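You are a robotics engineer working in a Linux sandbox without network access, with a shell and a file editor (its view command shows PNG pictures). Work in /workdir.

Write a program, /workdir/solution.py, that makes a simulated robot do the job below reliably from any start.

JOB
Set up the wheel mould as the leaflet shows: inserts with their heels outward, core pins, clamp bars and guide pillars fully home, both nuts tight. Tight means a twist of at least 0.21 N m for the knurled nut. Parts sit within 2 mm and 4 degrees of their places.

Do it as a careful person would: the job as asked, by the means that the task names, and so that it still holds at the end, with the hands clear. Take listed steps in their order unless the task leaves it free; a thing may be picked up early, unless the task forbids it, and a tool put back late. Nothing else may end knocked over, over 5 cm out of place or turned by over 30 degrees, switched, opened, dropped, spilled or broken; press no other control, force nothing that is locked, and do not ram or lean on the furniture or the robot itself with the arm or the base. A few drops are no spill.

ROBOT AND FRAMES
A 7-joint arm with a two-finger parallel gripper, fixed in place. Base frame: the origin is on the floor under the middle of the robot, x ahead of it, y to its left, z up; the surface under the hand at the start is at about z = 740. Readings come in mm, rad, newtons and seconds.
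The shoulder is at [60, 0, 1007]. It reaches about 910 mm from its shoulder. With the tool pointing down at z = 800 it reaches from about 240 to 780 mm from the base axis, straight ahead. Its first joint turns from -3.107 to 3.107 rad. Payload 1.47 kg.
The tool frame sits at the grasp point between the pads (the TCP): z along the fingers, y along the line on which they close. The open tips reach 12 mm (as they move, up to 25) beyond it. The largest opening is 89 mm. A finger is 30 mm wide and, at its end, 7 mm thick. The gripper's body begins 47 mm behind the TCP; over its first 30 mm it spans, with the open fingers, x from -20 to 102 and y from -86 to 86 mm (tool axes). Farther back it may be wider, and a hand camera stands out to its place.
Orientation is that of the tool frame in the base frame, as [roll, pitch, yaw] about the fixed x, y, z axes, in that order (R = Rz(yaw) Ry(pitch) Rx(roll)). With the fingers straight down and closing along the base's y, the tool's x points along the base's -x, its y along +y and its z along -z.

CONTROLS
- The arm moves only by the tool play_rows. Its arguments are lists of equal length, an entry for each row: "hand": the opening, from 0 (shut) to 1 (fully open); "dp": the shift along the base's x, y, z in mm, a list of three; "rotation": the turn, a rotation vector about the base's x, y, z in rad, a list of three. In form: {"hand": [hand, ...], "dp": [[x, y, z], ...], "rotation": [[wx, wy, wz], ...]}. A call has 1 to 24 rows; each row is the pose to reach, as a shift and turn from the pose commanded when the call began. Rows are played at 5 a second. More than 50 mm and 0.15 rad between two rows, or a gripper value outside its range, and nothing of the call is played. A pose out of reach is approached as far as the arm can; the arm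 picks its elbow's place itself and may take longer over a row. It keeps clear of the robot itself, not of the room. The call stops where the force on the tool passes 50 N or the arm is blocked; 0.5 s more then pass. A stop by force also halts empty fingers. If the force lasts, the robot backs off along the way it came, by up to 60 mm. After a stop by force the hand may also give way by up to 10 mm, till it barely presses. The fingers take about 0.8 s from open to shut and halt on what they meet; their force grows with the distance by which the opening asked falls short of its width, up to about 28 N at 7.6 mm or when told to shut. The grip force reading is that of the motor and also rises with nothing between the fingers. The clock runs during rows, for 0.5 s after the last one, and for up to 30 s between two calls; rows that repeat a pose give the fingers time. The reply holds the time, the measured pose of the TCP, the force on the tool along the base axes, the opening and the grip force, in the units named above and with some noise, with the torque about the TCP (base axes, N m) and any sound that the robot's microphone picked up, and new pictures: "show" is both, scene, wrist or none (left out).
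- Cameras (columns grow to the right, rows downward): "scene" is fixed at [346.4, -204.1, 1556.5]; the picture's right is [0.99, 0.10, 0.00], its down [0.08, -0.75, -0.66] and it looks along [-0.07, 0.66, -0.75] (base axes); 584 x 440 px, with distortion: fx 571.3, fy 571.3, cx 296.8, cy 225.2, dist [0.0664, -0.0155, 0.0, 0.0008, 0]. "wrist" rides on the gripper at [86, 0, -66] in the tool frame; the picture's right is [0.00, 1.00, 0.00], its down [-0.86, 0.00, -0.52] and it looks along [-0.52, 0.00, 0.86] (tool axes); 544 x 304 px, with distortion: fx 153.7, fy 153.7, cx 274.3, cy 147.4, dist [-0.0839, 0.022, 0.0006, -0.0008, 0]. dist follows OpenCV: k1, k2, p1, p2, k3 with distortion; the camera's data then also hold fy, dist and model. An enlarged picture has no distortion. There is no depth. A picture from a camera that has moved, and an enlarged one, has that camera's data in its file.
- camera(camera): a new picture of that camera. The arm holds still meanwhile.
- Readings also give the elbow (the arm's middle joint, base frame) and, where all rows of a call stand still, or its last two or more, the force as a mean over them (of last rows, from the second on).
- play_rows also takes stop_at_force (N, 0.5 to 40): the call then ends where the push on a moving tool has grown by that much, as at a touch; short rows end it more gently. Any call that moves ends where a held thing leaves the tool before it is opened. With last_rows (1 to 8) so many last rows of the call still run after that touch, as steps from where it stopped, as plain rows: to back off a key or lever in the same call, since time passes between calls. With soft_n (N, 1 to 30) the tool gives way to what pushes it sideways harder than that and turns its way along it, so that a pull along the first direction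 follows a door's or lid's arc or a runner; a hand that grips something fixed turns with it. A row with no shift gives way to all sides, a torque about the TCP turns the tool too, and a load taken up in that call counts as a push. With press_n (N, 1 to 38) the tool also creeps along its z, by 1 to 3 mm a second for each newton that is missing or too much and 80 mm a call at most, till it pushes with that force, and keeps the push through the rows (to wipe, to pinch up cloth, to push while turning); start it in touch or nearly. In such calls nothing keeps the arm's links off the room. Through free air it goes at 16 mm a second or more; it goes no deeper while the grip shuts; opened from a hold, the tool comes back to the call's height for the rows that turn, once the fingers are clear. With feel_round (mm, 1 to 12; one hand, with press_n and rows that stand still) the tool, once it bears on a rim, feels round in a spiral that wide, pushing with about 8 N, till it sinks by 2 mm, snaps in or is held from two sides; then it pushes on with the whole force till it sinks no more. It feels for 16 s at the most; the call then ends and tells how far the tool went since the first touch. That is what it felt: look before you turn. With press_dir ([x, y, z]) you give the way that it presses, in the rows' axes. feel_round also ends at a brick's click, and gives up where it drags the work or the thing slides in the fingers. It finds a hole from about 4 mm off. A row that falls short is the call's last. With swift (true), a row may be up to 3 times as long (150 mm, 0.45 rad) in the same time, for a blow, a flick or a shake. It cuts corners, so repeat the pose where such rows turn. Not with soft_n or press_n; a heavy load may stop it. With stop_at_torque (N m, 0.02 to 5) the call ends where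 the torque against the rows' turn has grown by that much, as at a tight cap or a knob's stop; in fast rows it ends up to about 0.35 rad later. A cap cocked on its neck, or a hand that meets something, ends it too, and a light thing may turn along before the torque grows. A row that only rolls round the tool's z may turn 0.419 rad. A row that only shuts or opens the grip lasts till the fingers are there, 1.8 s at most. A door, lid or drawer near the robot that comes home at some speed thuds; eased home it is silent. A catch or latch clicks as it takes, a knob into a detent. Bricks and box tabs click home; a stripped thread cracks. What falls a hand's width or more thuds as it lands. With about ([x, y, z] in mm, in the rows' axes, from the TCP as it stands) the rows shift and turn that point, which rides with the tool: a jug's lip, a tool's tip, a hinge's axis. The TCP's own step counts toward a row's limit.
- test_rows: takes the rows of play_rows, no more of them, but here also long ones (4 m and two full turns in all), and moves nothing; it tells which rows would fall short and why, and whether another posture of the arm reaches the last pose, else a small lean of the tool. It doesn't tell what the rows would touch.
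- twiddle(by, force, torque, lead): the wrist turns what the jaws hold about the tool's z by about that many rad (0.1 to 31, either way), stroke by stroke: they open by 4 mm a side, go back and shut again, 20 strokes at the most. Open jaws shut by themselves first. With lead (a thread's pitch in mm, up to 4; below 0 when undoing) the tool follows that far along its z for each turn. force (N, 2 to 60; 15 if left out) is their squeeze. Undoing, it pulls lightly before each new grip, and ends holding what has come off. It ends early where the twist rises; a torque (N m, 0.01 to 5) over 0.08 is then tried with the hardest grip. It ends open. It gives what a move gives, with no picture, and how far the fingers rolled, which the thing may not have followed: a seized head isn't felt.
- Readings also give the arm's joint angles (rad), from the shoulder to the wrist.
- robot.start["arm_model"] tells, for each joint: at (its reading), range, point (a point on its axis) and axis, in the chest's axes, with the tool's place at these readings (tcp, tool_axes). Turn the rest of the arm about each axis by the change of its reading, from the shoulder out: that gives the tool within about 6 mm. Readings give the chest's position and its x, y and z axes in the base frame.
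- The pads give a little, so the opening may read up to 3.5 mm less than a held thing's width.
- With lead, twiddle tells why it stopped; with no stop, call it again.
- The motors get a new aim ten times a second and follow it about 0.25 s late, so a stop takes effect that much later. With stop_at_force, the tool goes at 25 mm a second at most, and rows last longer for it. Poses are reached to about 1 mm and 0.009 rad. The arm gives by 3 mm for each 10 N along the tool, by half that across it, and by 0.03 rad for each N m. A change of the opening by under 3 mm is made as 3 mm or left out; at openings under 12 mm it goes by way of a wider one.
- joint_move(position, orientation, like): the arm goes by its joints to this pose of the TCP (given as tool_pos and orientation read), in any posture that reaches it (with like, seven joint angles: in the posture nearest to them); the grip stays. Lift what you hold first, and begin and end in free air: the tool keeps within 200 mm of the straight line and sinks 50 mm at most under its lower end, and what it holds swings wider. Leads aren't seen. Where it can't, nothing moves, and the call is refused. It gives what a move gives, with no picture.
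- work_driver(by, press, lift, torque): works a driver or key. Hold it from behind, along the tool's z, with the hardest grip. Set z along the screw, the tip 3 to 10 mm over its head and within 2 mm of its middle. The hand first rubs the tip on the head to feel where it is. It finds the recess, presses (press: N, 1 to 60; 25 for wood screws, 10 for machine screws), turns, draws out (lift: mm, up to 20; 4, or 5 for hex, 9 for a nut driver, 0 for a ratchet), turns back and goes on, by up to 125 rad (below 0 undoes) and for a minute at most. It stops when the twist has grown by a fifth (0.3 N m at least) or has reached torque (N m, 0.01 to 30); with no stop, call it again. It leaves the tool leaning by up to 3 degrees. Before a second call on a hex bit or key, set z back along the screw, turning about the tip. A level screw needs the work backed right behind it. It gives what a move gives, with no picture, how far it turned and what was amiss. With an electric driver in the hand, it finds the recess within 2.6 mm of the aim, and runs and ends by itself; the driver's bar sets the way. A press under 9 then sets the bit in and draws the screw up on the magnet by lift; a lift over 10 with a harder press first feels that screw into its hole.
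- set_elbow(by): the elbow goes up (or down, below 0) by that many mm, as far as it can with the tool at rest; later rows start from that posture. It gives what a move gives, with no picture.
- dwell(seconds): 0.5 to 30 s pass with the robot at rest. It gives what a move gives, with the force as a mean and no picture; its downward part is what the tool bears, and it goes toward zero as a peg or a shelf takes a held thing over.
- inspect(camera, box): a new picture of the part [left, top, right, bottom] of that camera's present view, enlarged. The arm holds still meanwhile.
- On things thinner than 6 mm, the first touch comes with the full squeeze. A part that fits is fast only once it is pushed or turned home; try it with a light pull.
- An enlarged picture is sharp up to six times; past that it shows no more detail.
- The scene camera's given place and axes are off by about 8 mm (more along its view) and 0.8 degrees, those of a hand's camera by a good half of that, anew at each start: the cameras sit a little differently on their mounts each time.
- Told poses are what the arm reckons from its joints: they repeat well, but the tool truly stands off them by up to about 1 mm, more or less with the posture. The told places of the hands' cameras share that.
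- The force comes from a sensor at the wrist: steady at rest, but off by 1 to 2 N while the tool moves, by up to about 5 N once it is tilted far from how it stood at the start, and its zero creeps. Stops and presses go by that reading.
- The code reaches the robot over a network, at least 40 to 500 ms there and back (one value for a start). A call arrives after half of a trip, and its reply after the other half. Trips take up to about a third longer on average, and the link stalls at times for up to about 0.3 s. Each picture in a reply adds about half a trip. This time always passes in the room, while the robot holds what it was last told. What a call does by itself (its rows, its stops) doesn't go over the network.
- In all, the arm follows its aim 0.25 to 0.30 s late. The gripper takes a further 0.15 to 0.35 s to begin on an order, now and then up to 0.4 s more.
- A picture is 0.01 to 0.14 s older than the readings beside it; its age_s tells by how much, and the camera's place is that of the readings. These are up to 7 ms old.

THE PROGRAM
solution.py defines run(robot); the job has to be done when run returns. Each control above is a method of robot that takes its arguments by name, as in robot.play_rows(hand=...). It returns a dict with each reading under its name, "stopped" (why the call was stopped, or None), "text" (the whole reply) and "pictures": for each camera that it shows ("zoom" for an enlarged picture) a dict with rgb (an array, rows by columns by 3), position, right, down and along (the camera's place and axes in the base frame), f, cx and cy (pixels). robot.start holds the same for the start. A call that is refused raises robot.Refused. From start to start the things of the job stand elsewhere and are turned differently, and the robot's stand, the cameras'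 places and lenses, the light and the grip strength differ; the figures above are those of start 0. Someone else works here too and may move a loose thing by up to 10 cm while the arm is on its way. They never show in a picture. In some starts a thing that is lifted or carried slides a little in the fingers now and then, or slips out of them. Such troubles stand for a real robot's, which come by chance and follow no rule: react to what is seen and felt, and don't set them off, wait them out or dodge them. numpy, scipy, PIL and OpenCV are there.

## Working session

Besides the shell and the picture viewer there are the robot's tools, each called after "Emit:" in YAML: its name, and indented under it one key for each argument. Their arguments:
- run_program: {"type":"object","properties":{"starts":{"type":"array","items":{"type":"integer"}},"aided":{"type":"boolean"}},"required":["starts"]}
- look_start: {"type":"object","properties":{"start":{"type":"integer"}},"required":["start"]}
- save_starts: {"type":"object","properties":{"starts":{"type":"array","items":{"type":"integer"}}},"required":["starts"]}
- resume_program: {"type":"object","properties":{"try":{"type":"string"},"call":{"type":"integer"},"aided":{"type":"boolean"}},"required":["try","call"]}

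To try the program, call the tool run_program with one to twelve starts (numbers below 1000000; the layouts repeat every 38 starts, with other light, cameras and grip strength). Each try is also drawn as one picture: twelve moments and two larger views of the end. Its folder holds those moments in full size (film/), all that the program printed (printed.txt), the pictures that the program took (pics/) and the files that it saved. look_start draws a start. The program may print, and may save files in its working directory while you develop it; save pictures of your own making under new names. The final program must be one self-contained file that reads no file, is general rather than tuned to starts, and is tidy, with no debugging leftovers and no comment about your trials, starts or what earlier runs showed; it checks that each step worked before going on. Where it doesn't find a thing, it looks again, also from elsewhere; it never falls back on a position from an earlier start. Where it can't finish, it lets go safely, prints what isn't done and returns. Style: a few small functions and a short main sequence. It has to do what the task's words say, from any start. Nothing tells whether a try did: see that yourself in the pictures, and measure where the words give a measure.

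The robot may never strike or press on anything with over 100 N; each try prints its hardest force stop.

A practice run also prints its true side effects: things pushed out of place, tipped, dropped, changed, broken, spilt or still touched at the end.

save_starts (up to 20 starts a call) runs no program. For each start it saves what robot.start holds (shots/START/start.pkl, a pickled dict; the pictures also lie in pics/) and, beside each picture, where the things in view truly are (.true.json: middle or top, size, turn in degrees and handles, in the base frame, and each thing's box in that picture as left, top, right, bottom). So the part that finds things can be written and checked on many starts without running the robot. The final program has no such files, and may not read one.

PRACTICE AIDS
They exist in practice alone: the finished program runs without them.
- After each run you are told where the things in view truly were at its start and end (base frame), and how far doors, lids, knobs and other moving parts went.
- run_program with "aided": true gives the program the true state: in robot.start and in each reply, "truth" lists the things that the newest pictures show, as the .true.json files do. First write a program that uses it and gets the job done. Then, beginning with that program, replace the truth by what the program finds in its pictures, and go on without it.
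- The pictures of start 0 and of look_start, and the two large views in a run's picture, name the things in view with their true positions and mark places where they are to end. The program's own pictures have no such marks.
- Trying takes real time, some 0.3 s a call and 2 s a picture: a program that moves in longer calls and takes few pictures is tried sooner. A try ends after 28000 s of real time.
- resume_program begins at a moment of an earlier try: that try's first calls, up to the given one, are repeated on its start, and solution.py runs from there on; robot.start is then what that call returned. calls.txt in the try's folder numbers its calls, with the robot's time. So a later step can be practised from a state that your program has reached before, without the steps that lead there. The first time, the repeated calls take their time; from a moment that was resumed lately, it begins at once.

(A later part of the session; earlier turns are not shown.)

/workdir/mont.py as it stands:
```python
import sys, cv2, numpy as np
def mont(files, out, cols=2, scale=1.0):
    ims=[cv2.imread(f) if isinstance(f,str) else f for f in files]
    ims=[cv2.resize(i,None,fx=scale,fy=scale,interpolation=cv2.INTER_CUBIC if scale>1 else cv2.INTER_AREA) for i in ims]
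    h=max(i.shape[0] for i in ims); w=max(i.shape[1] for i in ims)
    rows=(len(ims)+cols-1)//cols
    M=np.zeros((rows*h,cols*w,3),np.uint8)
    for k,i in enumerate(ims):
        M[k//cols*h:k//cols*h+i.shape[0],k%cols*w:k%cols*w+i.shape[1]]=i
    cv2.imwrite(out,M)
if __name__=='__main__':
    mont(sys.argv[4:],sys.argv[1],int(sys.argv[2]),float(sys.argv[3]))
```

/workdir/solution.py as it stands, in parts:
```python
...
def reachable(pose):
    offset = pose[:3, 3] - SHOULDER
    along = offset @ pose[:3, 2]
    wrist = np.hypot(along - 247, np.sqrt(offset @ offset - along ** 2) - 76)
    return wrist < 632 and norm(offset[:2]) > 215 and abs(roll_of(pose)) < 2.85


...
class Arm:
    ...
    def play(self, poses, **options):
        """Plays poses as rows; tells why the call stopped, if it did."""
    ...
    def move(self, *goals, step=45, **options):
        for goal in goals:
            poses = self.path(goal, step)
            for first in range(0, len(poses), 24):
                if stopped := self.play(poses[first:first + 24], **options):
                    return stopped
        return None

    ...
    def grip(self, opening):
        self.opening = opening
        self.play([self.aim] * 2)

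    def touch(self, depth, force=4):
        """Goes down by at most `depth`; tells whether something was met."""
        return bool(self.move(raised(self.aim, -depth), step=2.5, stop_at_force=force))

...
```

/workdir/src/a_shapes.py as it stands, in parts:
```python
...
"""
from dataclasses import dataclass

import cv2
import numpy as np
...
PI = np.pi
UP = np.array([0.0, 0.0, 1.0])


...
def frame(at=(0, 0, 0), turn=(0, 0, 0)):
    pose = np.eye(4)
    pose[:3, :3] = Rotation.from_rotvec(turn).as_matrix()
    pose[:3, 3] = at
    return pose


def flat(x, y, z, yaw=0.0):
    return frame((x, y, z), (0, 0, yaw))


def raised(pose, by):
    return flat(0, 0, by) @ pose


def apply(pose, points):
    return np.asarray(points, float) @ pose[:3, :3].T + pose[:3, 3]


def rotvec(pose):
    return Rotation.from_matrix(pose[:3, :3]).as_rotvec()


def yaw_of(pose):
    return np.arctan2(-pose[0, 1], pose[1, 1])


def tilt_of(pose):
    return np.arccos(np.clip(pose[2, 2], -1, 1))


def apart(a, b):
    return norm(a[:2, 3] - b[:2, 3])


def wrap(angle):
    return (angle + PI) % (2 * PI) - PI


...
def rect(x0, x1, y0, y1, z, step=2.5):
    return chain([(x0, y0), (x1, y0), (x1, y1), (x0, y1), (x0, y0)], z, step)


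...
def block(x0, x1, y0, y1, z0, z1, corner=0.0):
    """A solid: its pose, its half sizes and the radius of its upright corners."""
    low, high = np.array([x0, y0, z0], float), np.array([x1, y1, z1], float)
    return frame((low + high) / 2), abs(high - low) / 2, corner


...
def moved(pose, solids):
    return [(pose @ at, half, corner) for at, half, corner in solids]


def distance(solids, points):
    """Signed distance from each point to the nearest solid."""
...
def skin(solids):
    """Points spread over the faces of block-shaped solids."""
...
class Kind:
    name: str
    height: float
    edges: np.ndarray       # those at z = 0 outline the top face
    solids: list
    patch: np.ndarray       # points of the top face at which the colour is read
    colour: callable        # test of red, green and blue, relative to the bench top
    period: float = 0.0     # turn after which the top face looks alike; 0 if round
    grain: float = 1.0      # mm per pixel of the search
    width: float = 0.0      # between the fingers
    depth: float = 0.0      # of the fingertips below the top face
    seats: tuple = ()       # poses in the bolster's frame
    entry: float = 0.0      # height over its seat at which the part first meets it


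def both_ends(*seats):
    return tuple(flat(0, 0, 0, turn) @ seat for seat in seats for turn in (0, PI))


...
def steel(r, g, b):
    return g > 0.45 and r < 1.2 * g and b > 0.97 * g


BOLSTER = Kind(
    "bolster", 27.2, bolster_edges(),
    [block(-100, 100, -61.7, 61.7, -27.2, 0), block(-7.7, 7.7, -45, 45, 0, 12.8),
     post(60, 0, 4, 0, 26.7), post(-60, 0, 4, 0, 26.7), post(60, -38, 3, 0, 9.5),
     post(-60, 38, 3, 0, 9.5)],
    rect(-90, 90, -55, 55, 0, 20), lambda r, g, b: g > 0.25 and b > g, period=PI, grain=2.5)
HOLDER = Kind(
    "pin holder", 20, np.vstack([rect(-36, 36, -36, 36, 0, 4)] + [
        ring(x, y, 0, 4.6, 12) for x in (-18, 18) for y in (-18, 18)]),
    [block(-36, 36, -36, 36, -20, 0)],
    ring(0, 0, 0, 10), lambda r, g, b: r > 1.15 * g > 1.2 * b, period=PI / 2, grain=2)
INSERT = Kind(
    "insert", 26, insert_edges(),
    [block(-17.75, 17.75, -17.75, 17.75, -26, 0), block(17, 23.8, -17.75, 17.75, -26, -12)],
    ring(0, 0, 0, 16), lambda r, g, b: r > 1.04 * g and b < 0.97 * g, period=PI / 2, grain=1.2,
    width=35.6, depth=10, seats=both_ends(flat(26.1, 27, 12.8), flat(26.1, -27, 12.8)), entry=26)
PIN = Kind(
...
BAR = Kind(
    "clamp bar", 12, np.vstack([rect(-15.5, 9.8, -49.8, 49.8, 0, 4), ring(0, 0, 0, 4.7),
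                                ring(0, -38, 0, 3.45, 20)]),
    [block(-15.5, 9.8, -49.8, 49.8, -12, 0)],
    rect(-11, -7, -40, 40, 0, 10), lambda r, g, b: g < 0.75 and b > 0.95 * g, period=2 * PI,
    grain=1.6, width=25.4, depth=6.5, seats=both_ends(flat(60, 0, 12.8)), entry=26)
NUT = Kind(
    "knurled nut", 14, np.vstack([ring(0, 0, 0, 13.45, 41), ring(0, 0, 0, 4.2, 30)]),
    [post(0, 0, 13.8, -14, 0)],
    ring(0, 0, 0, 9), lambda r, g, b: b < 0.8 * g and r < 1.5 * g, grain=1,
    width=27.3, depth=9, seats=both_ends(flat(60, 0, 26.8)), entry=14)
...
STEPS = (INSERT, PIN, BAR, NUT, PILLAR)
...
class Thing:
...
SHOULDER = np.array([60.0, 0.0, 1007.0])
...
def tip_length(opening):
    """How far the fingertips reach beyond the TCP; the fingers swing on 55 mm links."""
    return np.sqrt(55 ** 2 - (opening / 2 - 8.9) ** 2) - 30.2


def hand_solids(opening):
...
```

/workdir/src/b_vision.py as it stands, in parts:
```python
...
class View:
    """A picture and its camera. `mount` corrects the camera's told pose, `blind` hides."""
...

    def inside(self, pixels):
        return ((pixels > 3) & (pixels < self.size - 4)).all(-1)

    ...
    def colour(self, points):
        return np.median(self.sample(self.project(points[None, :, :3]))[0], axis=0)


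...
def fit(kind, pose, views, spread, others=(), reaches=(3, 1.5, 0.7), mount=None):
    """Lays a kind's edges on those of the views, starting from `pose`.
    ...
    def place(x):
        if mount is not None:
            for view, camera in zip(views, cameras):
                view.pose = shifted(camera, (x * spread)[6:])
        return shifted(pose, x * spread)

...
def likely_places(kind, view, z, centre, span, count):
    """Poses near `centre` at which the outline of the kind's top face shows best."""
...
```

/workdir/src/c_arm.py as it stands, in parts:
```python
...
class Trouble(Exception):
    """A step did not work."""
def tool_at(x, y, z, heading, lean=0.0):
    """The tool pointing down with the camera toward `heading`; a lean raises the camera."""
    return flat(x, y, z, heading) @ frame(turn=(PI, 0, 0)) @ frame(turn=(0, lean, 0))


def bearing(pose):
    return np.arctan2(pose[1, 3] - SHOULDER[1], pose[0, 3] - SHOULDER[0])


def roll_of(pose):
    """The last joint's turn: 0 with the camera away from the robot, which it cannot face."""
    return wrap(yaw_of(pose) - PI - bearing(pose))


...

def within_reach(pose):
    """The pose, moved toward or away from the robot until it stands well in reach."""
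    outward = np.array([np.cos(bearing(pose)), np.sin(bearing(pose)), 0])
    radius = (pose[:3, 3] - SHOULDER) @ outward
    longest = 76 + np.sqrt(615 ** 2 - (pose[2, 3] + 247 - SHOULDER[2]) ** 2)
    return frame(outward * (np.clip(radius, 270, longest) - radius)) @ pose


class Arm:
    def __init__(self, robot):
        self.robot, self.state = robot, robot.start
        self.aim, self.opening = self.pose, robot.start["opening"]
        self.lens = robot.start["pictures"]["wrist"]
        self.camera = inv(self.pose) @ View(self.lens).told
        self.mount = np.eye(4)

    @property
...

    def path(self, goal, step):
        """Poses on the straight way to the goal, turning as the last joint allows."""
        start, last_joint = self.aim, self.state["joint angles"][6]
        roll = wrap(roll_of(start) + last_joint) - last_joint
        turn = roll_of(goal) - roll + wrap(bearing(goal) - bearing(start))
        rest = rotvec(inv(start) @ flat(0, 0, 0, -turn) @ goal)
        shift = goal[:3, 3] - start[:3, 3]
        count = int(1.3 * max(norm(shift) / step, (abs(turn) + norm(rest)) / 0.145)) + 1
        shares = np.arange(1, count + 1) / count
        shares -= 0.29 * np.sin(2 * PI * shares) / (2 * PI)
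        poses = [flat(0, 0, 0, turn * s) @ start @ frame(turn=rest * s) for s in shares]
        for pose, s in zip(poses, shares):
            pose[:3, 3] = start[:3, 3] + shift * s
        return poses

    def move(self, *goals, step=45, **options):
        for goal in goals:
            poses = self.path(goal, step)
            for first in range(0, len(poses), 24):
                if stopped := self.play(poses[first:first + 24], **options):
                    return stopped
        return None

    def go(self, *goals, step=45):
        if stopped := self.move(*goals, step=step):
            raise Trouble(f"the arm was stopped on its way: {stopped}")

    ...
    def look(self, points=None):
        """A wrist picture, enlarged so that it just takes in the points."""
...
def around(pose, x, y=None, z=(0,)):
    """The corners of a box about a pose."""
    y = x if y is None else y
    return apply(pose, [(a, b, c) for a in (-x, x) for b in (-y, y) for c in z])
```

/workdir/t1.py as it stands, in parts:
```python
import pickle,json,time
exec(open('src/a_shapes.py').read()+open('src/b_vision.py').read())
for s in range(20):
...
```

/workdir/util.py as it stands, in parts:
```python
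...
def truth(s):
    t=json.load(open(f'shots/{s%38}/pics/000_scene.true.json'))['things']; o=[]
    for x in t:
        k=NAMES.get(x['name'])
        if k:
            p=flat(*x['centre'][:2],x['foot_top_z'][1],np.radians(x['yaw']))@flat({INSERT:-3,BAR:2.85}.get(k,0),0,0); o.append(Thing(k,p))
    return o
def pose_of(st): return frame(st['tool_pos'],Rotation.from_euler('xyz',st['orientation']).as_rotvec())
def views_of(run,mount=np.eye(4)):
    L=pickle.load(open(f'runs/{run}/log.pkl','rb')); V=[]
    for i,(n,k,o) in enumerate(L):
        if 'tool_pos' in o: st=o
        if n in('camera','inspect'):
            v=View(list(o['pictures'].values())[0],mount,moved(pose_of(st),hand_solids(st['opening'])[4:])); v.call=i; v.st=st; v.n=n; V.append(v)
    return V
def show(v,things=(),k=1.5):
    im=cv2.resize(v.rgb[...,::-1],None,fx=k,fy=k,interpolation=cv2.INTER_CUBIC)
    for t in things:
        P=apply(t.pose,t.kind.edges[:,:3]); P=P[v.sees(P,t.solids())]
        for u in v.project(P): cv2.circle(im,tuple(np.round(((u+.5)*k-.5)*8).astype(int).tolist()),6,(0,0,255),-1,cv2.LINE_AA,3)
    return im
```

View /workdir/v/a.png

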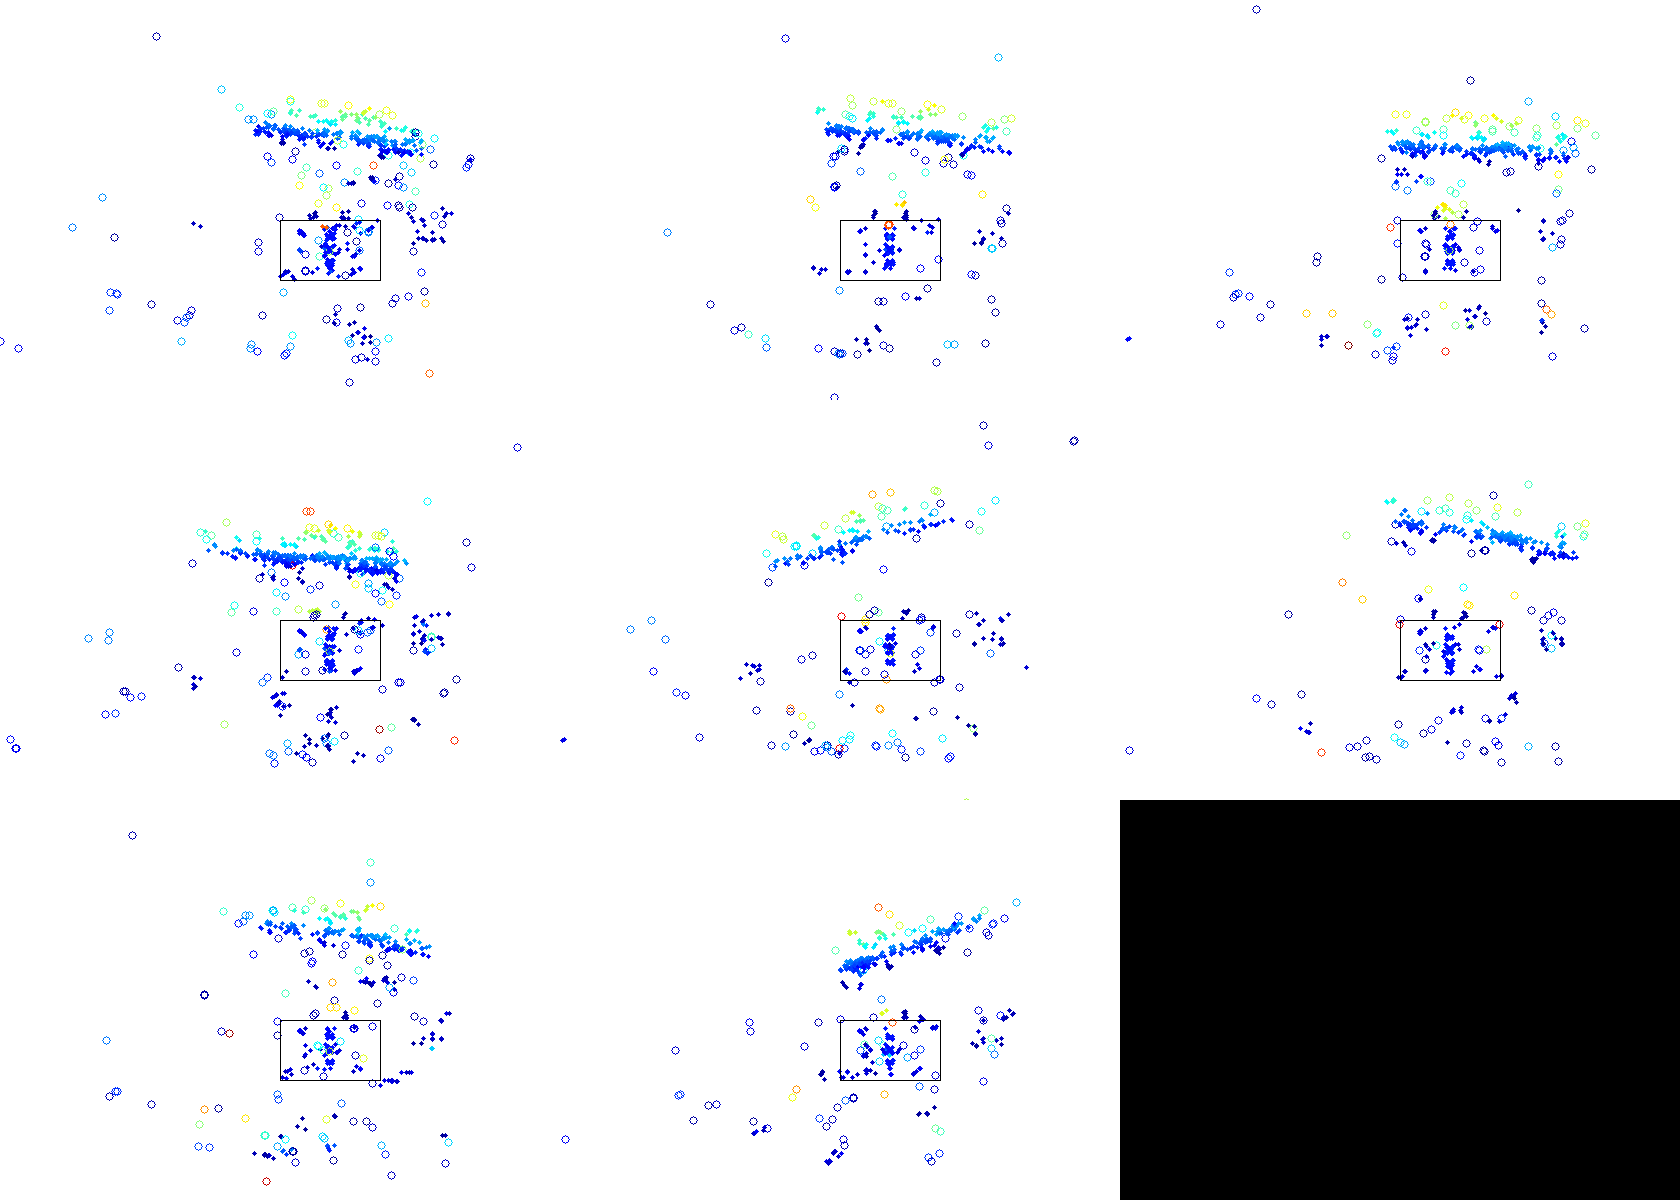

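```bash
cd /workdir && python3 - <<'EOF'
import re
s=open('src/a_shapes.py').read()
s=s.replace("from dataclasses import dataclass\n","from dataclasses import dataclass\nfrom itertools import combinations\n")
s=s.replace("UP = np.array([0.0, 0.0, 1.0])\n","TABLE = 740.0       # height of the bench top\nCRUISE = 900.0      # height of the TCP at which a held part passes over all others\n")
s=s.replace('''def apply(pose''','''def at_height(pose, z):
    return raised(pose, z - pose[2, 3])


def apply(pose''')
s=s.replace("    entry: float = 0.0      # height over its seat at which the part first meets it\n","    entry: float = 0.0      # height over its seat at which the part first meets it\n    twins: tuple = (np.eye(4),)     # turns after which its outline is the same\n")
s=s.replace("return g > 0.45 and r < 1.2 * g and b > 0.97 * g","return g > 0.45 and r < 1.15 * g and b > 1.03 * g")
s=s.replace("lambda r, g, b: r > 1.04 * g and b < 0.97 * g","lambda r, g, b: r > 1.08 * g and 0.55 * g < b < 0.95 * g")
s=s.replace("lambda r, g, b: g < 0.75 and b > 0.95 * g","lambda r, g, b: g < 0.7 and b > 1.03 * g")
s=s.replace("lambda r, g, b: b < 0.8 * g and r < 1.5 * g","lambda r, g, b: b < 0.64 * g and r < 1.5 * g")
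s=s.replace("flat(26.1, -27, 12.8)), entry=26)","flat(26.1, -27, 12.8)), entry=26,\n    twins=tuple(flat(0, 0, 0, k * PI / 2) for k in range(4)))")
s=s.replace("seats=both_ends(flat(60, 0, 12.8)), entry=26)","seats=both_ends(flat(60, 0, 12.8)), entry=26,\n    twins=(np.eye(4), flat(-5.7, 0, 0, PI)))")
s=re.sub(r"CAMERA = .*\n","",s)
open('src/a_shapes.py','w').write(s)
s=open('src/b_vision.py').read()
s=s.replace('''    def inside(self''','''    def rays(self, pixels):
        lens = np.array([[self.f, 0, self.centre[0]], [0, self.f, self.centre[1]], [0, 0, 1]])
        local = cv2.undistortPoints(np.reshape(pixels, (-1, 1, 2)), lens, np.r_[self.dist[:2], 0.0, 0])
        rays = np.insert(local[:, 0], 2, 1, axis=1) @ self.pose[:3, :3].T
        return rays / norm(rays, axis=1, keepdims=True)

    def inside(self''')
s+='''

def refit(thing, view, others=(), slack=3.0):
    """The thing, standing upright as before, laid on its edges in the view."""
    spread = (slack, slack, 0, 0, 0, 0.05 if thing.kind.period else 0)
    return fit(thing.kind, thing.pose, [view], spread, others, (slack, slack / 2, 0.7))


def best_twin(thing, view, others=()):
    return max((refit(Thing(thing.kind, thing.pose @ twin), view, others) for twin in thing.kind.twins),
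               key=lambda twin: twin.score)


def feature_points(views):
    """Points in space that show in two of the views."""
    sift, seen, points = cv2.SIFT_create(contrastThreshold=0.015), [], [np.zeros((0, 3))]
    for view in views:
        marks, looks = sift.detectAndCompute(cv2.cvtColor(view.rgb, cv2.COLOR_RGB2GRAY), None)
        if len(marks) > 2:
            seen.append((view.pose[:3, 3], view.rays([mark.pt for mark in marks]), looks))
    for (a, rays_a, looks_a), (b, rays_b, looks_b) in combinations(seen, 2):
        pairs = [one for one, two in cv2.BFMatcher().knnMatch(looks_a, looks_b, 2)
                 if one.distance < 0.8 * two.distance]
        u, w = rays_a[[pair.queryIdx for pair in pairs]], rays_b[[pair.trainIdx for pair in pairs]]
        across = np.cross(u, w)
        sine2 = (across ** 2).sum(1).clip(1e-9)
        s, t = ((np.cross(b - a, ray) * across).sum(1) / sine2 for ray in (w, u))
        near, far = a + u * s[:, None], b + w * t[:, None]
        points.append(near[(norm(near - far, axis=1) < 0.008 * s) & (t > 120) & (sine2 > 0.01)])
    return np.vstack(points)


def leaflet_stand(points):
    """A solid for the leaflet: the steep, sloping plane on which most of the points lie."""
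    points = points[(points[:, 2] > TABLE + 30) & (points[:, 2] < TABLE + 300)]
    trios = points[np.random.default_rng(0).integers(max(1, len(points)), size=(3, 2000))]
    normals = np.cross(trios[1] - trios[0], trios[2] - trios[0])
    normals /= norm(normals, axis=1, keepdims=True).clip(1e-9)
    on = abs(normals @ points.T - (normals * trios[0]).sum(1, keepdims=True)) < 4
    face = points[on[(on.sum(1) * (abs(abs(normals[:, 2]) - 0.45) < 0.2)).argmax()]]
    normal = np.linalg.svd(face - face.mean(0), full_matrices=False)[2][2]
    normal *= np.sign(normal[2])
    pose = flat(*face.mean(0), np.arctan2(normal[1], normal[0])) @ frame(turn=(0, -np.arcsin(normal[2]), 0))
    left, right = np.percentile(apply(inv(pose), face)[:, 1], (1, 99))
    margin = max(25, 430 - (right - left))
    return moved(pose, [block(-130, 0, left - margin, right + margin, -150, 260)])
'''
open('src/b_vision.py','w').write(s)
s=open('src/c_arm.py').read()
s=s.replace('''    def path(self, goal, step):
        """Poses on the straight way to the goal, turning as the last joint allows."""
        start, last_joint = self.aim, self.state["joint angles"][6]
        roll = wrap(roll_of(start) + last_joint) - last_joint
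''','''    def path(self, start, goal, step):
        """Poses on the straight way to the goal, turning as the last joint allows."""
        roll = roll_of(start)
        if start is self.aim:
            roll = wrap(roll + self.state["joint angles"][6]) - self.state["joint angles"][6]
''')
s=s.replace("self.path(goal, step)","self.path(self.aim, goal, step)")
open('src/c_arm.py','w').write(s)
EOF
cat > src/d_bench.py <<'EOF'


# ---------------------------------------------------------------- knowing the bench

def facing_away(pose):
    """The bolster's pose with its y away from the robot; its two ends are alike."""
    return pose if pose[:2, 1] @ pose[:2, 3] > 0 else pose @ flat(0, 0, 0, PI)


def find_bolster(arm):
    """Looks where the first pictures suggest it, then all round."""
    z = TABLE + BOLSTER.height
    hints = [hint for picture in arm.robot.start["pictures"].values()
             for hint in likely_places(BOLSTER, View(picture), z, SHOULDER, 900, 2)]
    stations = [facing_away(hint.pose) for hint in sorted(hints, key=lambda hint: -hint.score)]
    stations += [flat(0, 0, z, bearing(arm.pose) + turn) @ flat(500, 0, 0, -PI / 2)
                 for turn in (0, -0.5, -1, -1.5, 0.5)]
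    for station in stations:
        arm.go(at_height(within_reach(station @ tool_at(30, -40, 280, PI)), TABLE + 310))
        view = arm.look(around(station, 200, 150))
        for guess in likely_places(BOLSTER, view, z, station[:2, 3], 300, 1):
            found = fit(BOLSTER, facing_away(guess.pose), [view], (8, 8, 8, 0.02, 0.02, 0.05),
                        reaches=(6, 4, 2, 1))
            if found.score > 0.55:
                return Thing(BOLSTER, facing_away(guess.pose))
    raise Trouble("the bolster is not to be seen")


def calibrate(arm, bolster):
    """Fits the bolster and the seat of the hand's camera to views from several sides."""
    for _ in range(3):
        views = []
        for x, y, z, heading in [(30, -40, 180, PI), (-70, 0, 120, 0.75 * PI), (0, -60, 150, PI / 2),
                                 (-20, 30, 110, 0), (0, -60, 130, -PI / 4)]:
            arm.go(within_reach(bolster.pose @ tool_at(x, y, z, heading)))
            views.append(arm.look(around(bolster.pose, 115, 75)))
        found = fit(BOLSTER, bolster.pose, views, (8, 8, 0, 0, 0, 0.05),
                    reaches=(10, 7, 5, 3, 2, 1, 0.7), mount=(5, 5, 5, 0.012, 0.012, 0.012))
        if found.score > 0.7:
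            arm.mount = inv(views[0].told) @ views[0].pose
            return found, views
        bolster = find_bolster(arm)
    raise Trouble("the views of the bolster do not agree")


class Bench:
    """What is known of the things on the bench."""

    def __init__(self, arm):
        self.arm, self.loose, self.filled, self.leaflet = arm, [], [], []
        self.bolster, views = calibrate(arm, find_bolster(arm))
        self.leaflet = leaflet_stand(feature_points(views + self.survey()))

    def seated(self):
        return [Thing(kind, self.bolster.pose @ kind.seats[index]) for kind, index in self.filled]

    def vacant(self, kind):
        return [index for index in range(len(kind.seats)) if (kind, index) not in self.filled]

    def solids(self, but=None):
        things = [self.bolster] + self.seated() + self.loose
        return self.leaflet + [solid for thing in things if thing is not but for solid in thing.solids()]

    def travel(self, goal):
        """Goes up, across and to the goal, by a way that keeps off the leaflet."""
        arm = self.arm
        if arm.aim[2, 3] < CRUISE - 1:
            arm.go(at_height(arm.aim, CRUISE))
        over, hand = at_height(goal, max(CRUISE, goal[2, 3])), skin(hand_solids(arm.opening))
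        ways = [[over]] + [[drawn_in(arm.aim, by), drawn_in(over, by), over] for by in (70, 150, 250)]

        def room(way):
            poses = [pose for a, b in zip([arm.aim] + way, way) for pose in arm.path(a, b, 45)]
            return min(20, distance(self.leaflet, np.vstack([apply(pose, hand) for pose in poses])).min())

        arm.go(*max(ways, key=lambda way: round(room(way) / 3)))

    def find_mould(self, view):
        """Fits the bolster anew; tells whether it shows in the view."""
        found = refit(self.bolster, view, self.solids(but=self.bolster))
        if found.score < 0.55:
            return False
        self.bolster = found
        return True

    def survey(self, side=-60):
        """Looks over the bench from several places and lists the loose things."""
        views, tiles, home = [], [], self.bolster.pose
        for x, heading in [(-230, 0), (-30, 0), (170, 0), (230, PI), (30, PI), (-170, PI)]:
            self.travel(within_reach(home @ tool_at(x, side, 230, heading)))
            tiles.append(self.arm.look(around(home @ flat(x, 0, 0), 135, 215)))
            if not self.leaflet:
                views.append(self.arm.look())
        self.tint = np.median(np.vstack([tile.rgb.reshape(-1, 3) for tile in tiles]), axis=0)
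        self.loose = self.pick_out(tiles)
        return views + tiles

    def has_colour(self, thing, view):
        return thing.kind.colour(*view.colour(apply(thing.pose, thing.kind.patch[:, :3])) / self.tint)

    def pick_out(self, views):
        """The things that all views bear out best, no more of a kind than are still loose."""
        guesses, taken, chosen = [], self.leaflet + self.bolster.solids(), []
        wanted = {kind: len(self.vacant(kind)) for kind in STEPS} | {HOLDER: 1}
        for view in views:
            for kind in filter(wanted.get, wanted):
                middle = view.pose[:3, 3] + 330 * view.pose[:3, 2]
                guesses += [best_twin(guess, view)
                            for guess in likely_places(kind, view, TABLE + kind.height, middle, 300, 12)
                            if guess.score > 0.4 and self.has_colour(guess, view)]
        rated = []
        for guess in sorted(guesses, key=lambda guess: -guess.score):
            if guess.score > 0.5 and not overlaps(guess, taken) and not any(
                    other.kind is guess.kind and apart(other.pose, guess.pose) < 5 for other in rated):
                scores = sorted(refit(guess, view, taken).score for view in views)
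                rated.append(Thing(guess.kind, guess.pose, np.mean(scores[-2:])))
        for thing in sorted(rated, key=lambda thing: -thing.score):
            if thing.score > 0.5 and wanted[thing.kind] and not overlaps(thing, taken):
                wanted[thing.kind] -= 1
                taken += thing.solids()
                chosen.append(thing)
        return chosen


def overlaps(thing, solids):
    foot = apply(at_height(thing.pose, TABLE + 6), thing.kind.edges[:, :3] * (1, 1, 0))
    return distance(solids, foot).min() < -1
EOF
python3 - <<'EOF'
s=open('/workdir/src/c_arm.py').read()
a=s.index('def within_reach'); b=s.index('class Arm')
s=s[:a]+'''def drawn_in(pose, by):
    """The pose, moved toward the robot, but no nearer than the arm can work."""
    outward = np.array([np.cos(bearing(pose)), np.sin(bearing(pose)), 0])
    return frame(-outward * min(by, (pose[:3, 3] - SHOULDER) @ outward - 270)) @ pose


def within_reach(pose):
    longest = 76 + np.sqrt(615 ** 2 - (pose[2, 3] + 247 - SHOULDER[2]) ** 2)
    return drawn_in(pose, max(0, norm(pose[:2, 3] - SHOULDER[:2]) - longest))


'''+s[b:]
open('/workdir/src/c_arm.py','w').write(s)
EOF
cat > t5.py <<'EOF'
from util import *
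C=pickle.load(open('cal.pkl','rb'))
for s in (1,3,4,5,7,8,13,17):
    B,mt=C[s]; V=views_of(f'006_start{s}',mt); T=truth(s); t0=time.time()
    b=Bench.__new__(Bench); b.bolster=Thing(BOLSTER,B); b.filled=[]; b.loose=[]
    b.leaflet=leaflet_stand(feature_points(V)); L=inv(B)@b.leaflet[0][0]
    tiles=V[6::2]; b.tint=np.median(np.vstack([tile.rgb.reshape(-1,3) for tile in tiles]),axis=0)
    lf=b.leaflet; b.leaflet=[]
    F=b.pick_out(tiles)
    print(s,round(time.time()-t0),'leaflet',L[:3,3],L[:3,0],lf[0][1],'n',len(F),'min',min(f.score for f in F),'gap',min(distance(lf,f.pose[None,:3,3])[0] for f in F).round())
    for f in F:
        m=[t for t in T if t.kind is f.kind and apart(t.pose,f.pose)<4]
        if f.kind is HOLDER: continue
        if not m: print('  FP',f.kind.name,f.score,(inv(B)@f.pose)[:2,3])
        elif f.kind.period and abs(wrap(yaw_of(f.pose)-yaw_of(m[0].pose)))>.1: print('  yaw',f.kind.name,f.score)
    for t in T:
        if not any(t.kind is f.kind and apart(t.pose,f.pose)<4 for f in F): print('  miss',t.kind.name,(inv(B)@t.pose)[:2,3])
EOF
OMP_NUM_THREADS=1 python3 t5.py
```

```text
1 15 leaflet [ 28.27 315.08  60.73] [-0.12 -0.86  0.49] [ 65.   261.93 205.  ] n 15 min 0.725 gap 7.0
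3 15 leaflet [ 55.1  314.59  57.15] [-0.08 -0.86  0.5 ] [ 65.   237.03 205.  ] n 15 min 0.8575011399908801 gap 53.0
4 15 leaflet [ 71.73 290.36  61.06] [-0.04 -0.87  0.5 ] [ 65.   246.99 205.  ] n 15 min 0.852112676056338 gap 39.0
5 16 leaflet [-40.34 271.5   59.56] [-0.08 -0.86  0.5 ] [ 65.  246.8 205. ] n 15 min 0.8202548625083836 gap 69.0
7 16 leaflet [-80.98 307.94  65.51] [ 0.24 -0.84  0.49] [ 65.   246.34 205.  ] n 14 min 0.8893129770992366 gap 47.0
  miss guide pillar [ -50.6  -192.19]
8 15 leaflet [ 79.25 314.4   53.04] [-0.16 -0.85  0.51] [ 65.   241.38 205.  ] n 14 min 0.7749999999999999 gap 111.0
  miss insert [-357.08   55.09]
13 16 leaflet [ 40.78 314.73  56.36] [-0.14 -0.86  0.5 ] [ 65.   255.03 205.  ] n 15 min 0.9014084507042253 gap 58.0
17 15 leaflet [ 17.03 291.55  53.29] [ 0.28 -0.83  0.49] [ 65.   280.84 205.  ] n 15 min 0.6549295774647887 gap 29.0
```

```bash
cd /workdir && python3 - <<'EOF'
s=open('src/a_shapes.py').read()
s=s.replace('''INSERT = Kind(''','''LEAFLET = Kind("leaflet", 0, rect(-210, 210, 0, 297, 0, 10), [block(-218, 218, 0, 305, -240, 0)])
INSERT = Kind(''')
s=s.replace("    patch: np.ndarray       # points","    patch: np.ndarray = None  # points").replace("    colour: callable        # test","    colour: callable = None   # test")
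open('src/a_shapes.py','w').write(s)
s=open('src/b_vision.py').read()
a=s.index('def leaflet_stand')
s=s[:a]+'''def find_leaflet(views):
    """The leaflet stands in the steep, sloping plane on which most feature points lie."""
    points = feature_points(views)
    points = points[(points[:, 2] > TABLE + 30) & (points[:, 2] < TABLE + 300)]
    if len(points) < 25:
        return None
    trios = points[np.random.default_rng(0).integers(len(points), size=(3, 2000))]
    normals = np.cross(trios[1] - trios[0], trios[2] - trios[0])
    normals /= norm(normals, axis=1, keepdims=True).clip(1e-9)
    on = abs(normals @ points.T - (normals * trios[0]).sum(1, keepdims=True)) < 4
    face = points[on[(on.sum(1) * (abs(abs(normals[:, 2]) - 0.45) < 0.2)).argmax()]]
    normal = np.linalg.svd(face - face.mean(0), full_matrices=False)[2][2]
    normal *= np.sign(normal[2])
    pose = flat(*face.mean(0), np.arctan2(normal[0], -normal[1])) @ frame(turn=(np.arccos(normal[2]), 0, 0))
    pose = pose @ flat(0, (TABLE - pose[2, 3]) / pose[2, 1], 0)
    left, right = np.percentile(apply(inv(pose), face)[:, 0], (3, 97))
    shifts = np.linspace(right - 205, left + 205, 25)
    return max((fit(LEAFLET, pose @ flat(shift, 0, 0), views, (2, 2, 2, 0.01, 0.01, 0), reaches=(4, 2))
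                for shift in shifts), key=lambda found: found.score)
'''
open('src/b_vision.py','w').write(s)
EOF
cat > t6.py <<'EOF'
from util import *
C=pickle.load(open('cal.pkl','rb')); ims=[]
for s in (1,3,4,5,7,8,13,17):
    B,mt=C[s]; V=views_of(f'006_start{s}',mt); t0=time.time()
    L=find_leaflet(V); print(s,L.score,(inv(B)@L.pose)[:3,3],time.time()-t0)
    ims.append(show(V[9],[L],1))
mont(ims,'v/a.png',3,1)
EOF
OMP_NUM_THREADS=1 python3 t6.py
```

```text
1 0.5836575875486382 [  2.6  193.59 -25.25] 2.394876480102539
3 0.565922920892495 [ 44.35 193.24 -25.62] 1.852384328842163
4 0.6791044776119403 [ 76.49 165.87 -25.59] 1.8660972118377686
5 0.5915750915750916 [-62.44 150.42 -25.9 ] 2.1849136352539062
7 0.588865096359743 [-43.33 188.48 -26.12] 1.8240766525268555
8 0.47443762781186094 [ 66.11 192.29 -25.4 ] 1.7211902141571045
13 0.5885826771653543 [  4.29 197.28 -24.73] 1.9089059829711914
17 0.5521235521235521 [ 97.19 192.45 -26.71] 1.8690543174743652
```

View /workdir/v/a.png

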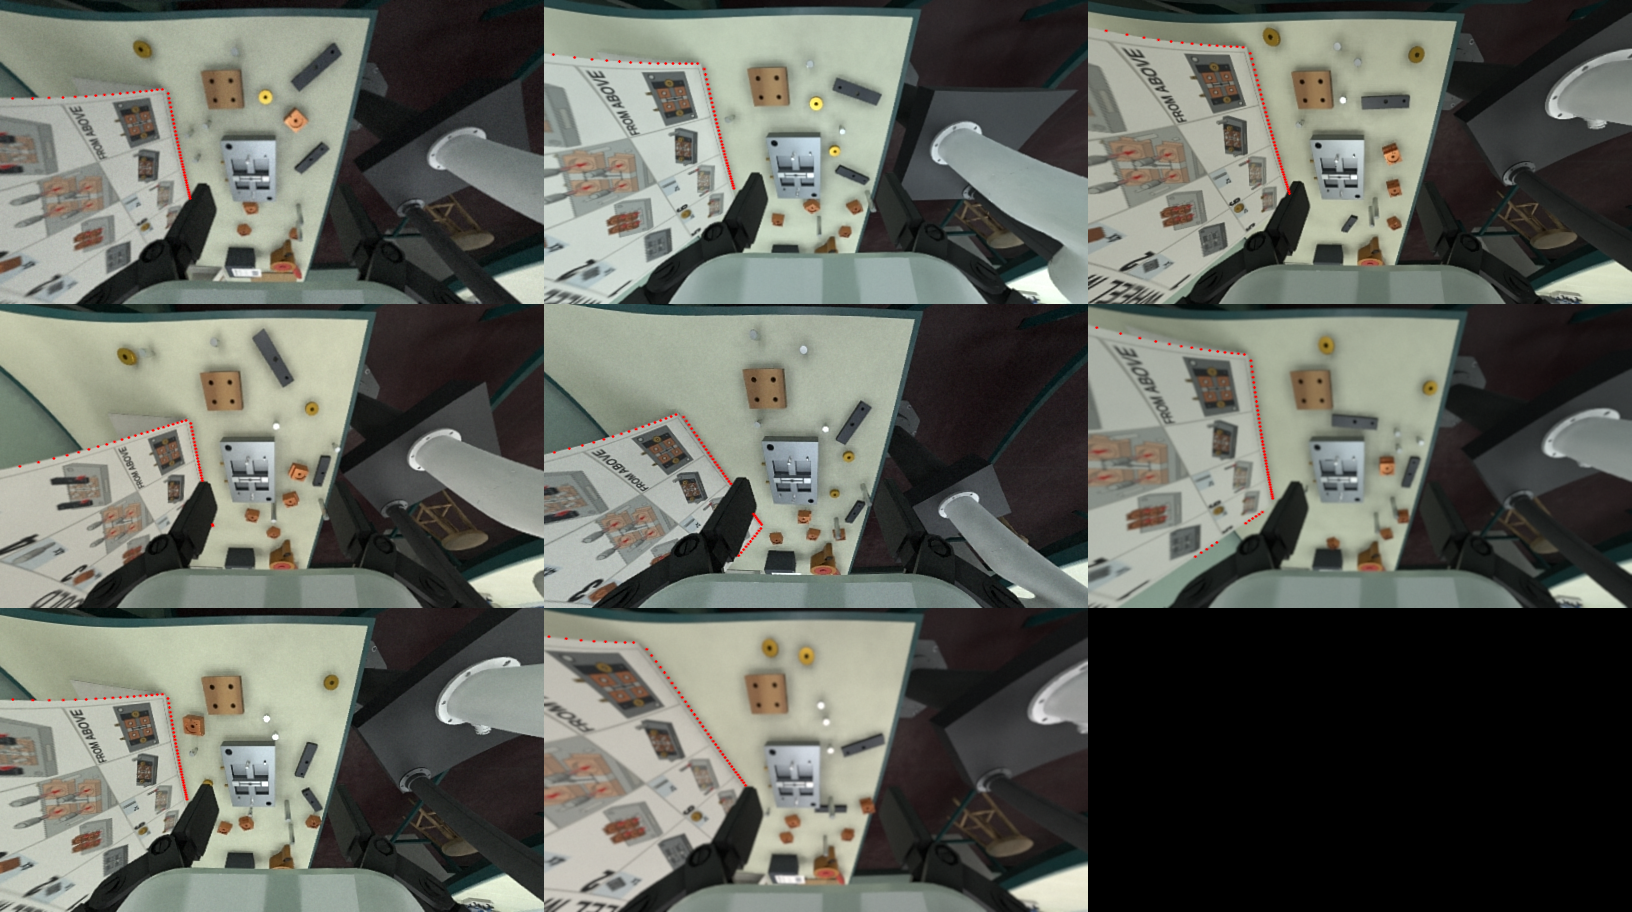

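```bash
cd /workdir && python3 - <<'EOF'
s=open('src/a_shapes.py').read()
s=s.replace("block(-218, 218, 0, 305, -240, 0)","block(-230, 230, 0, 305, -240, 0)")
open('src/a_shapes.py','w').write(s)
s=open('src/b_vision.py').read()
s=s.replace("np.linspace(right - 205, left + 205, 25)","np.linspace(right - 210, left + 210, 40)").replace("(3, 97))","(5, 95))")
open('src/b_vision.py','w').write(s)
s=open('src/d_bench.py').read()
s=s.replace('''        self.leaflet = leaflet_stand(feature_points(views + self.survey()))
''','''        self.survey(views)
''')
a=s.index('    def survey'); b=s.index('    def has_colour')
s=s[:a]+'''    def survey(self, earlier=(), side=-60):
        """Looks over the bench from several places and lists the loose things."""
        views, tiles, home = list(earlier), [], self.bolster.pose
        for x, heading in [(-290, 0), (-110, 0), (50, 0), (210, 0), (230, PI), (60, PI), (-110, PI), (-270, PI)]:
            self.travel(within_reach(home @ tool_at(x, side, 230, heading)))
            tiles.append(self.arm.look(around(home @ flat(x, 0, -15), 135, 215)))
            if not self.leaflet:
                views.append(self.arm.look())
        if not self.leaflet and (leaflet := find_leaflet(views + tiles)):
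            self.leaflet = leaflet.solids()
        self.tint = np.median(np.vstack([tile.rgb.reshape(-1, 3) for tile in tiles]), axis=0)
        self.loose = self.pick_out(tiles)

'''+s[b:]
open('src/d_bench.py','w').write(s)
EOF
cat > src/e_plan.py <<'EOF'


# ---------------------------------------------------------------- planning

SLACK = 7.0     # by which the open fingers are wider than the part


@dataclass(eq=False)
class Grasp:
    thing: Thing
    hold: np.ndarray        # the part's pose in the tool's frame
    width: float
    direct: bool            # whether the part can go into its seat like this

    @property
    def tool(self):
        return self.thing.pose @ inv(self.hold)


def room(solids, tool, opening):
    """How far the hand stays from the solids."""
    near = [solid for solid in solids if distance([solid], tool[:3, 3]) < 190]
    return distance(near, apply(tool, skin(hand_solids(opening)))).min()


def grasps(thing):
    """All ways to take a part from above; a leaning hand reaches farther."""
    kind = thing.kind
    turns = {INSERT: np.arange(4) * PI / 2, BAR: (-PI / 2, PI / 2)}.get(kind, np.arange(24) * PI / 12)
    middle = flat(-2.85 if kind is BAR else 0, 0, 0)
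    for lean in (0, 0.2, 0.35, 0.5, 0.65):
        edge = 13 * lean
        depth = min(kind.depth, kind.height - 3 - (15 - edge) * np.sin(lean))
        for turn in turns:
            tool = middle @ tool_at(0, 0, -depth, turn, lean) @ flat(edge, 0, -tip_length(kind.width))
            direct = lean == 0 and (kind is not INSERT or abs(np.sin(turn)) < 0.5)
            if reachable(thing.pose @ tool):
                yield Grasp(thing, inv(tool), kind.width, direct)


def goals(bench, grasp):
    """The vacant seats that the hand can serve with this grasp, with their merits."""
    kind = grasp.thing.kind
    turns = [0] if kind.period else np.arange(12) * PI / 6
    for index in bench.vacant(kind):
        for turn in turns:
            seat = kind.seats[index] @ flat(0, 0, 0, turn)
            tool = bench.bolster.pose @ seat @ inv(grasp.hold)
            if reachable(tool) and reachable(at_height(tool, CRUISE)):
                near = bench.leaflet + [s for t in bench.loose if t is not grasp.thing for s in t.solids()]
                yield min(room(near, tool, grasp.width + SLACK), 15) - abs(abs(roll_of(tool)) - 1), index, seat


def merit(bench, grasp):
    gap = room(bench.solids(but=grasp.thing), grasp.tool, grasp.width + SLACK)
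    lean = PI - tilt_of(grasp.tool)
    return min(gap, 10) - 10 * (gap < 1.5) - 5 * lean - 0.5 * abs(roll_of(grasp.tool))


def is_direct(bench, grasp):
    return grasp.direct and (not grasp.thing.kind.period or any(goal[0] > 0 for goal in goals(bench, grasp)))


def best_grasp(bench, things):
    """The grasp with most room; one that leads straight to a seat is preferred."""
    ranked = [(merit(bench, grasp) + 8 * is_direct(bench, grasp), grasp)
              for thing in things for grasp in grasps(thing)]
    return max(ranked, key=lambda pair: pair[0], default=(-99, None))


def free_place(bench, grasp):
    """A pose on the bench at which the held part can be set down and taken better."""
    thing, solids, places = grasp.thing, bench.solids(but=grasp.thing), []
    spots = [bench.bolster.pose @ flat(x, y, 0) for x in range(-260, 261, 20) for y in range(-170, 61, 20)]
    spots = [at_height(spot, TABLE + thing.kind.height) for spot in spots
             if 340 < norm(spot[:2, 3] - SHOULDER[:2]) < 620]
    for spot in sorted(spots, key=lambda spot: -distance(solids, raised(spot, 8 - thing.kind.height)[:3, 3]))[:4]:
        for turn in np.arange(12) * PI / 6:
            there = Thing(thing.kind, spot @ flat(0, 0, 0, turn))
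            tool = there.pose @ inv(grasp.hold)
            if reachable(tool) and abs(roll_of(tool)) < (2.6 if tilt_of(tool) > PI - 0.1 else 1.2):
                gap = min(room(solids, tool, grasp.width + SLACK),
                          distance(solids, skin(there.solids())).min(), 20)
                later = best_grasp(bench, [there])[0] if thing.kind.period else 0
                places.append((gap + later - abs(roll_of(tool)), there.pose))
    if not places:
        raise Trouble("there is no free place on the bench")
    return max(places, key=lambda place: place[0])[1]
EOF
cat > src/f_job.py <<'EOF'


# ---------------------------------------------------------------- handling

def sight(bench, thing):
    """Fits a loose part anew in a close picture."""
    view = bench.arm.look(around(thing.pose, *abs(thing.kind.edges[:, :2]).max(0) + 8, z=(0, -thing.kind.height)))
    found = best_twin(thing, view, bench.solids(but=thing))
    if found.score < 0.55:
        raise Trouble(f"the {thing.kind.name} is not where it was")
    thing.pose = found.pose


def take(bench, grasp):
    arm, thing = bench.arm, grasp.thing
    arm.grip(grasp.width + SLACK)
    bench.travel(at_height(grasp.tool, CRUISE))
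    sight(bench, thing)
    arm.go(at_height(grasp.tool, CRUISE), raised(grasp.tool, thing.kind.depth + 25))
    sight(bench, thing)
    arm.go(raised(grasp.tool, thing.kind.depth + 6))
    if arm.move(grasp.tool, step=4, stop_at_force=6):
        raise Trouble(f"the fingers met something beside the {thing.kind.name}")
    arm.grip(0)
    if abs(arm.state["opening"] + 1.5 - grasp.width) > 3.5:
        raise Trouble(f"the fingers missed the {thing.kind.name}")
    grasp.hold = inv(arm.pose) @ thing.pose
    bench.loose.remove(thing)


def in_hand(bench, grasp):
    arm, kind = bench.arm, grasp.thing.kind
    pose = arm.pose @ grasp.hold
    view = arm.look(around(pose, *abs(kind.edges[:, :2]).max(0) + 8, z=(0, -kind.height)))
    found = fit(kind, pose, [view], (2, 2, 2, 0.05, 0.05, 0.02), reaches=(3, 1.5, 0.7, 0.4))
    LOG('hand', kind.name, found.score, (inv(grasp.hold) @ inv(arm.pose) @ found.pose)[:3, 3], 'tool', (inv(arm.pose) @ found.pose)[:3, 3] - grasp.hold[:3, 3], np.degrees(rotvec(inv(arm.pose) @ found.pose @ inv(grasp.hold))), arm.state['opening'])


def set_aside(bench, grasp):
    arm, thing = bench.arm, grasp.thing
    thing.pose = free_place(bench, grasp)
    bench.travel(raised(grasp.tool, 4))
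    arm.touch(7, force=3)
    arm.grip(grasp.width + SLACK)
    bench.loose.append(thing)


def install(bench, grasp):
    arm, kind = bench.arm, grasp.thing.kind
    _, index, seat = max(goals(bench, grasp), key=lambda goal: goal[0])

    def tool(height):
        return raised(bench.bolster.pose @ seat @ inv(grasp.hold), height)

    bench.travel(at_height(tool(0), CRUISE))
    in_hand(bench, grasp)
    for height in (None, kind.entry + 12):
        if height:
            arm.go(tool(height))
        before = bench.bolster.pose
        if not bench.find_mould(arm.look(around(bench.bolster.pose, 105, 67))):
            raise Trouble("the bolster is not where it was")
        LOG('bolster', bench.bolster.score, (inv(before) @ bench.bolster.pose)[:2, 3])
    arm.go(tool(kind.entry + 3))
    in_hand(bench, grasp)
    arm.look(around(bench.bolster.pose @ seat, 30))
    short = 6.5 if kind is BAR else -2
    met = arm.move(tool(short), step=2, stop_at_force=6)
    LOG('down', met, (inv(tool(0)) @ arm.pose)[:3, 3], arm.state['contact_force'])
    if kind is NUT:
        for _ in range(3):
            arm.state = arm.robot.twiddle(by=31, force=20, torque=0.3, lead=1.25)
            arm.aim, arm.opening = arm.pose, arm.state['opening']
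            LOG(arm.state['text'], (inv(tool(0)) @ arm.pose)[:3, 3])
            if arm.state['stopped']:
                break
    elif kind is not BAR:
        high = arm.pose[2, 3] - tool(0)[2, 3] > 3
        arm.play([arm.aim] * 8, press_n=20, **({'feel_round': 3} if high else {}))
        LOG('press', high, arm.state['stopped'], (inv(tool(0)) @ arm.pose)[:3, 3], arm.state['contact_force'], arm.state['text'][:300] if high else '')
    arm.grip(grasp.width + SLACK)
    arm.go(raised(arm.aim, 45))
    bench.filled.append((kind, index))
    pose = bench.bolster.pose @ kind.seats[index]
    view = arm.look(around(pose, *abs(kind.edges[:, :2]).max(0) + 8, z=(0, -kind.height)))
    found = fit(kind, pose, [view], (2, 2, 4, 0, 0, 0.02), reaches=(4, 3, 1.5, 0.7, 0.4))
    LOG('seated', kind.name, index, found.score, (inv(pose) @ found.pose)[:3, 3])


def run(robot):
    arm = Arm(robot)
    bench = Bench(arm)
    LOG([t.kind.name[-3:] + '%.2f' % t.score for t in bench.loose])
    for kind in STEPS:
        while bench.vacant(kind):
            score, grasp = best_grasp(bench, [thing for thing in bench.loose if thing.kind is kind])
            direct = is_direct(bench, grasp)
            LOG('grasp', kind.name, score, direct, grasp.thing.pose[:2, 3], roll_of(grasp.tool), PI - tilt_of(grasp.tool))
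            take(bench, grasp)
            (install if direct else set_aside)(bench, grasp)
    arm.go(at_height(arm.aim, CRUISE + 50))
EOF
cat > dev.py <<'EOF'


import pickle as _pk, time as _time, traceback as _tb
np.set_printoptions(precision=2, suppress=True, linewidth=200)
_LOG = open('log.txt', 'w')
def LOG(*a):
    print('[%d]' % (len(REC.log) - 1), *[round(float(x), 2) if isinstance(x, (float, np.floating)) else x for x in a], file=_LOG, flush=True)
class _Rec:
    def __init__(s, r): s._r = r; s.log = [('start', {}, r.start)]; s.start = r.start; s.Refused = r.Refused
    def __getattr__(s, n):
        def f(**k):
            o = getattr(s._r, n)(**k); s.log.append((n, k, o))
            if o.get('stopped') and 'stop_at_force' not in k: LOG('STOP', n, o['stopped'])
            if o.get('sound'): LOG('SOUND', o['sound'])
            return o
        return f
_run = run
def run(robot):
    global REC
    REC = _Rec(robot); t0 = _time.time()
    try: _run(REC)
    except Exception: LOG(_tb.format_exc()); print(_tb.format_exc()[-300:])
    finally:
        import cv2
        for n, k, o in REC.log:
            for p in o.get('pictures', {}).values(): p['rgb'] = cv2.imencode('.png', p['rgb'])[1]
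        _pk.dump(REC.log, open('log.pkl', 'wb')); print('real', round(_time.time() - t0), 'calls', len(REC.log))
EOF
python3 - <<'EOF'
s=open('/workdir/util.py').read()
s=s.replace("    L=pickle.load(open(f'runs/{run}/log.pkl','rb')); V=[]\n","    L=load(run); V=[]\n")
s=s.replace("def views_of","""def load(run):
    L=pickle.load(open(f'runs/{run}/log.pkl','rb'))
    for n,k,o in L:
        for p in o.get('pictures',{}).values():
            if p['rgb'].ndim<3: p['rgb']=cv2.imdecode(p['rgb'],1)
    return L
def views_of""")
open('/workdir/util.py','w').write(s)
EOF
cat > b.sh <<'EOF'
cd /workdir && cat src/*.py dev.py > solution.py && python3 -m py_compile solution.py && wc -l solution.py
EOF
sh b.sh; df -h /workdir | tail -1
```

```text
911 solution.py
/dev/vda        252G  1.6G   80G   2% /
```

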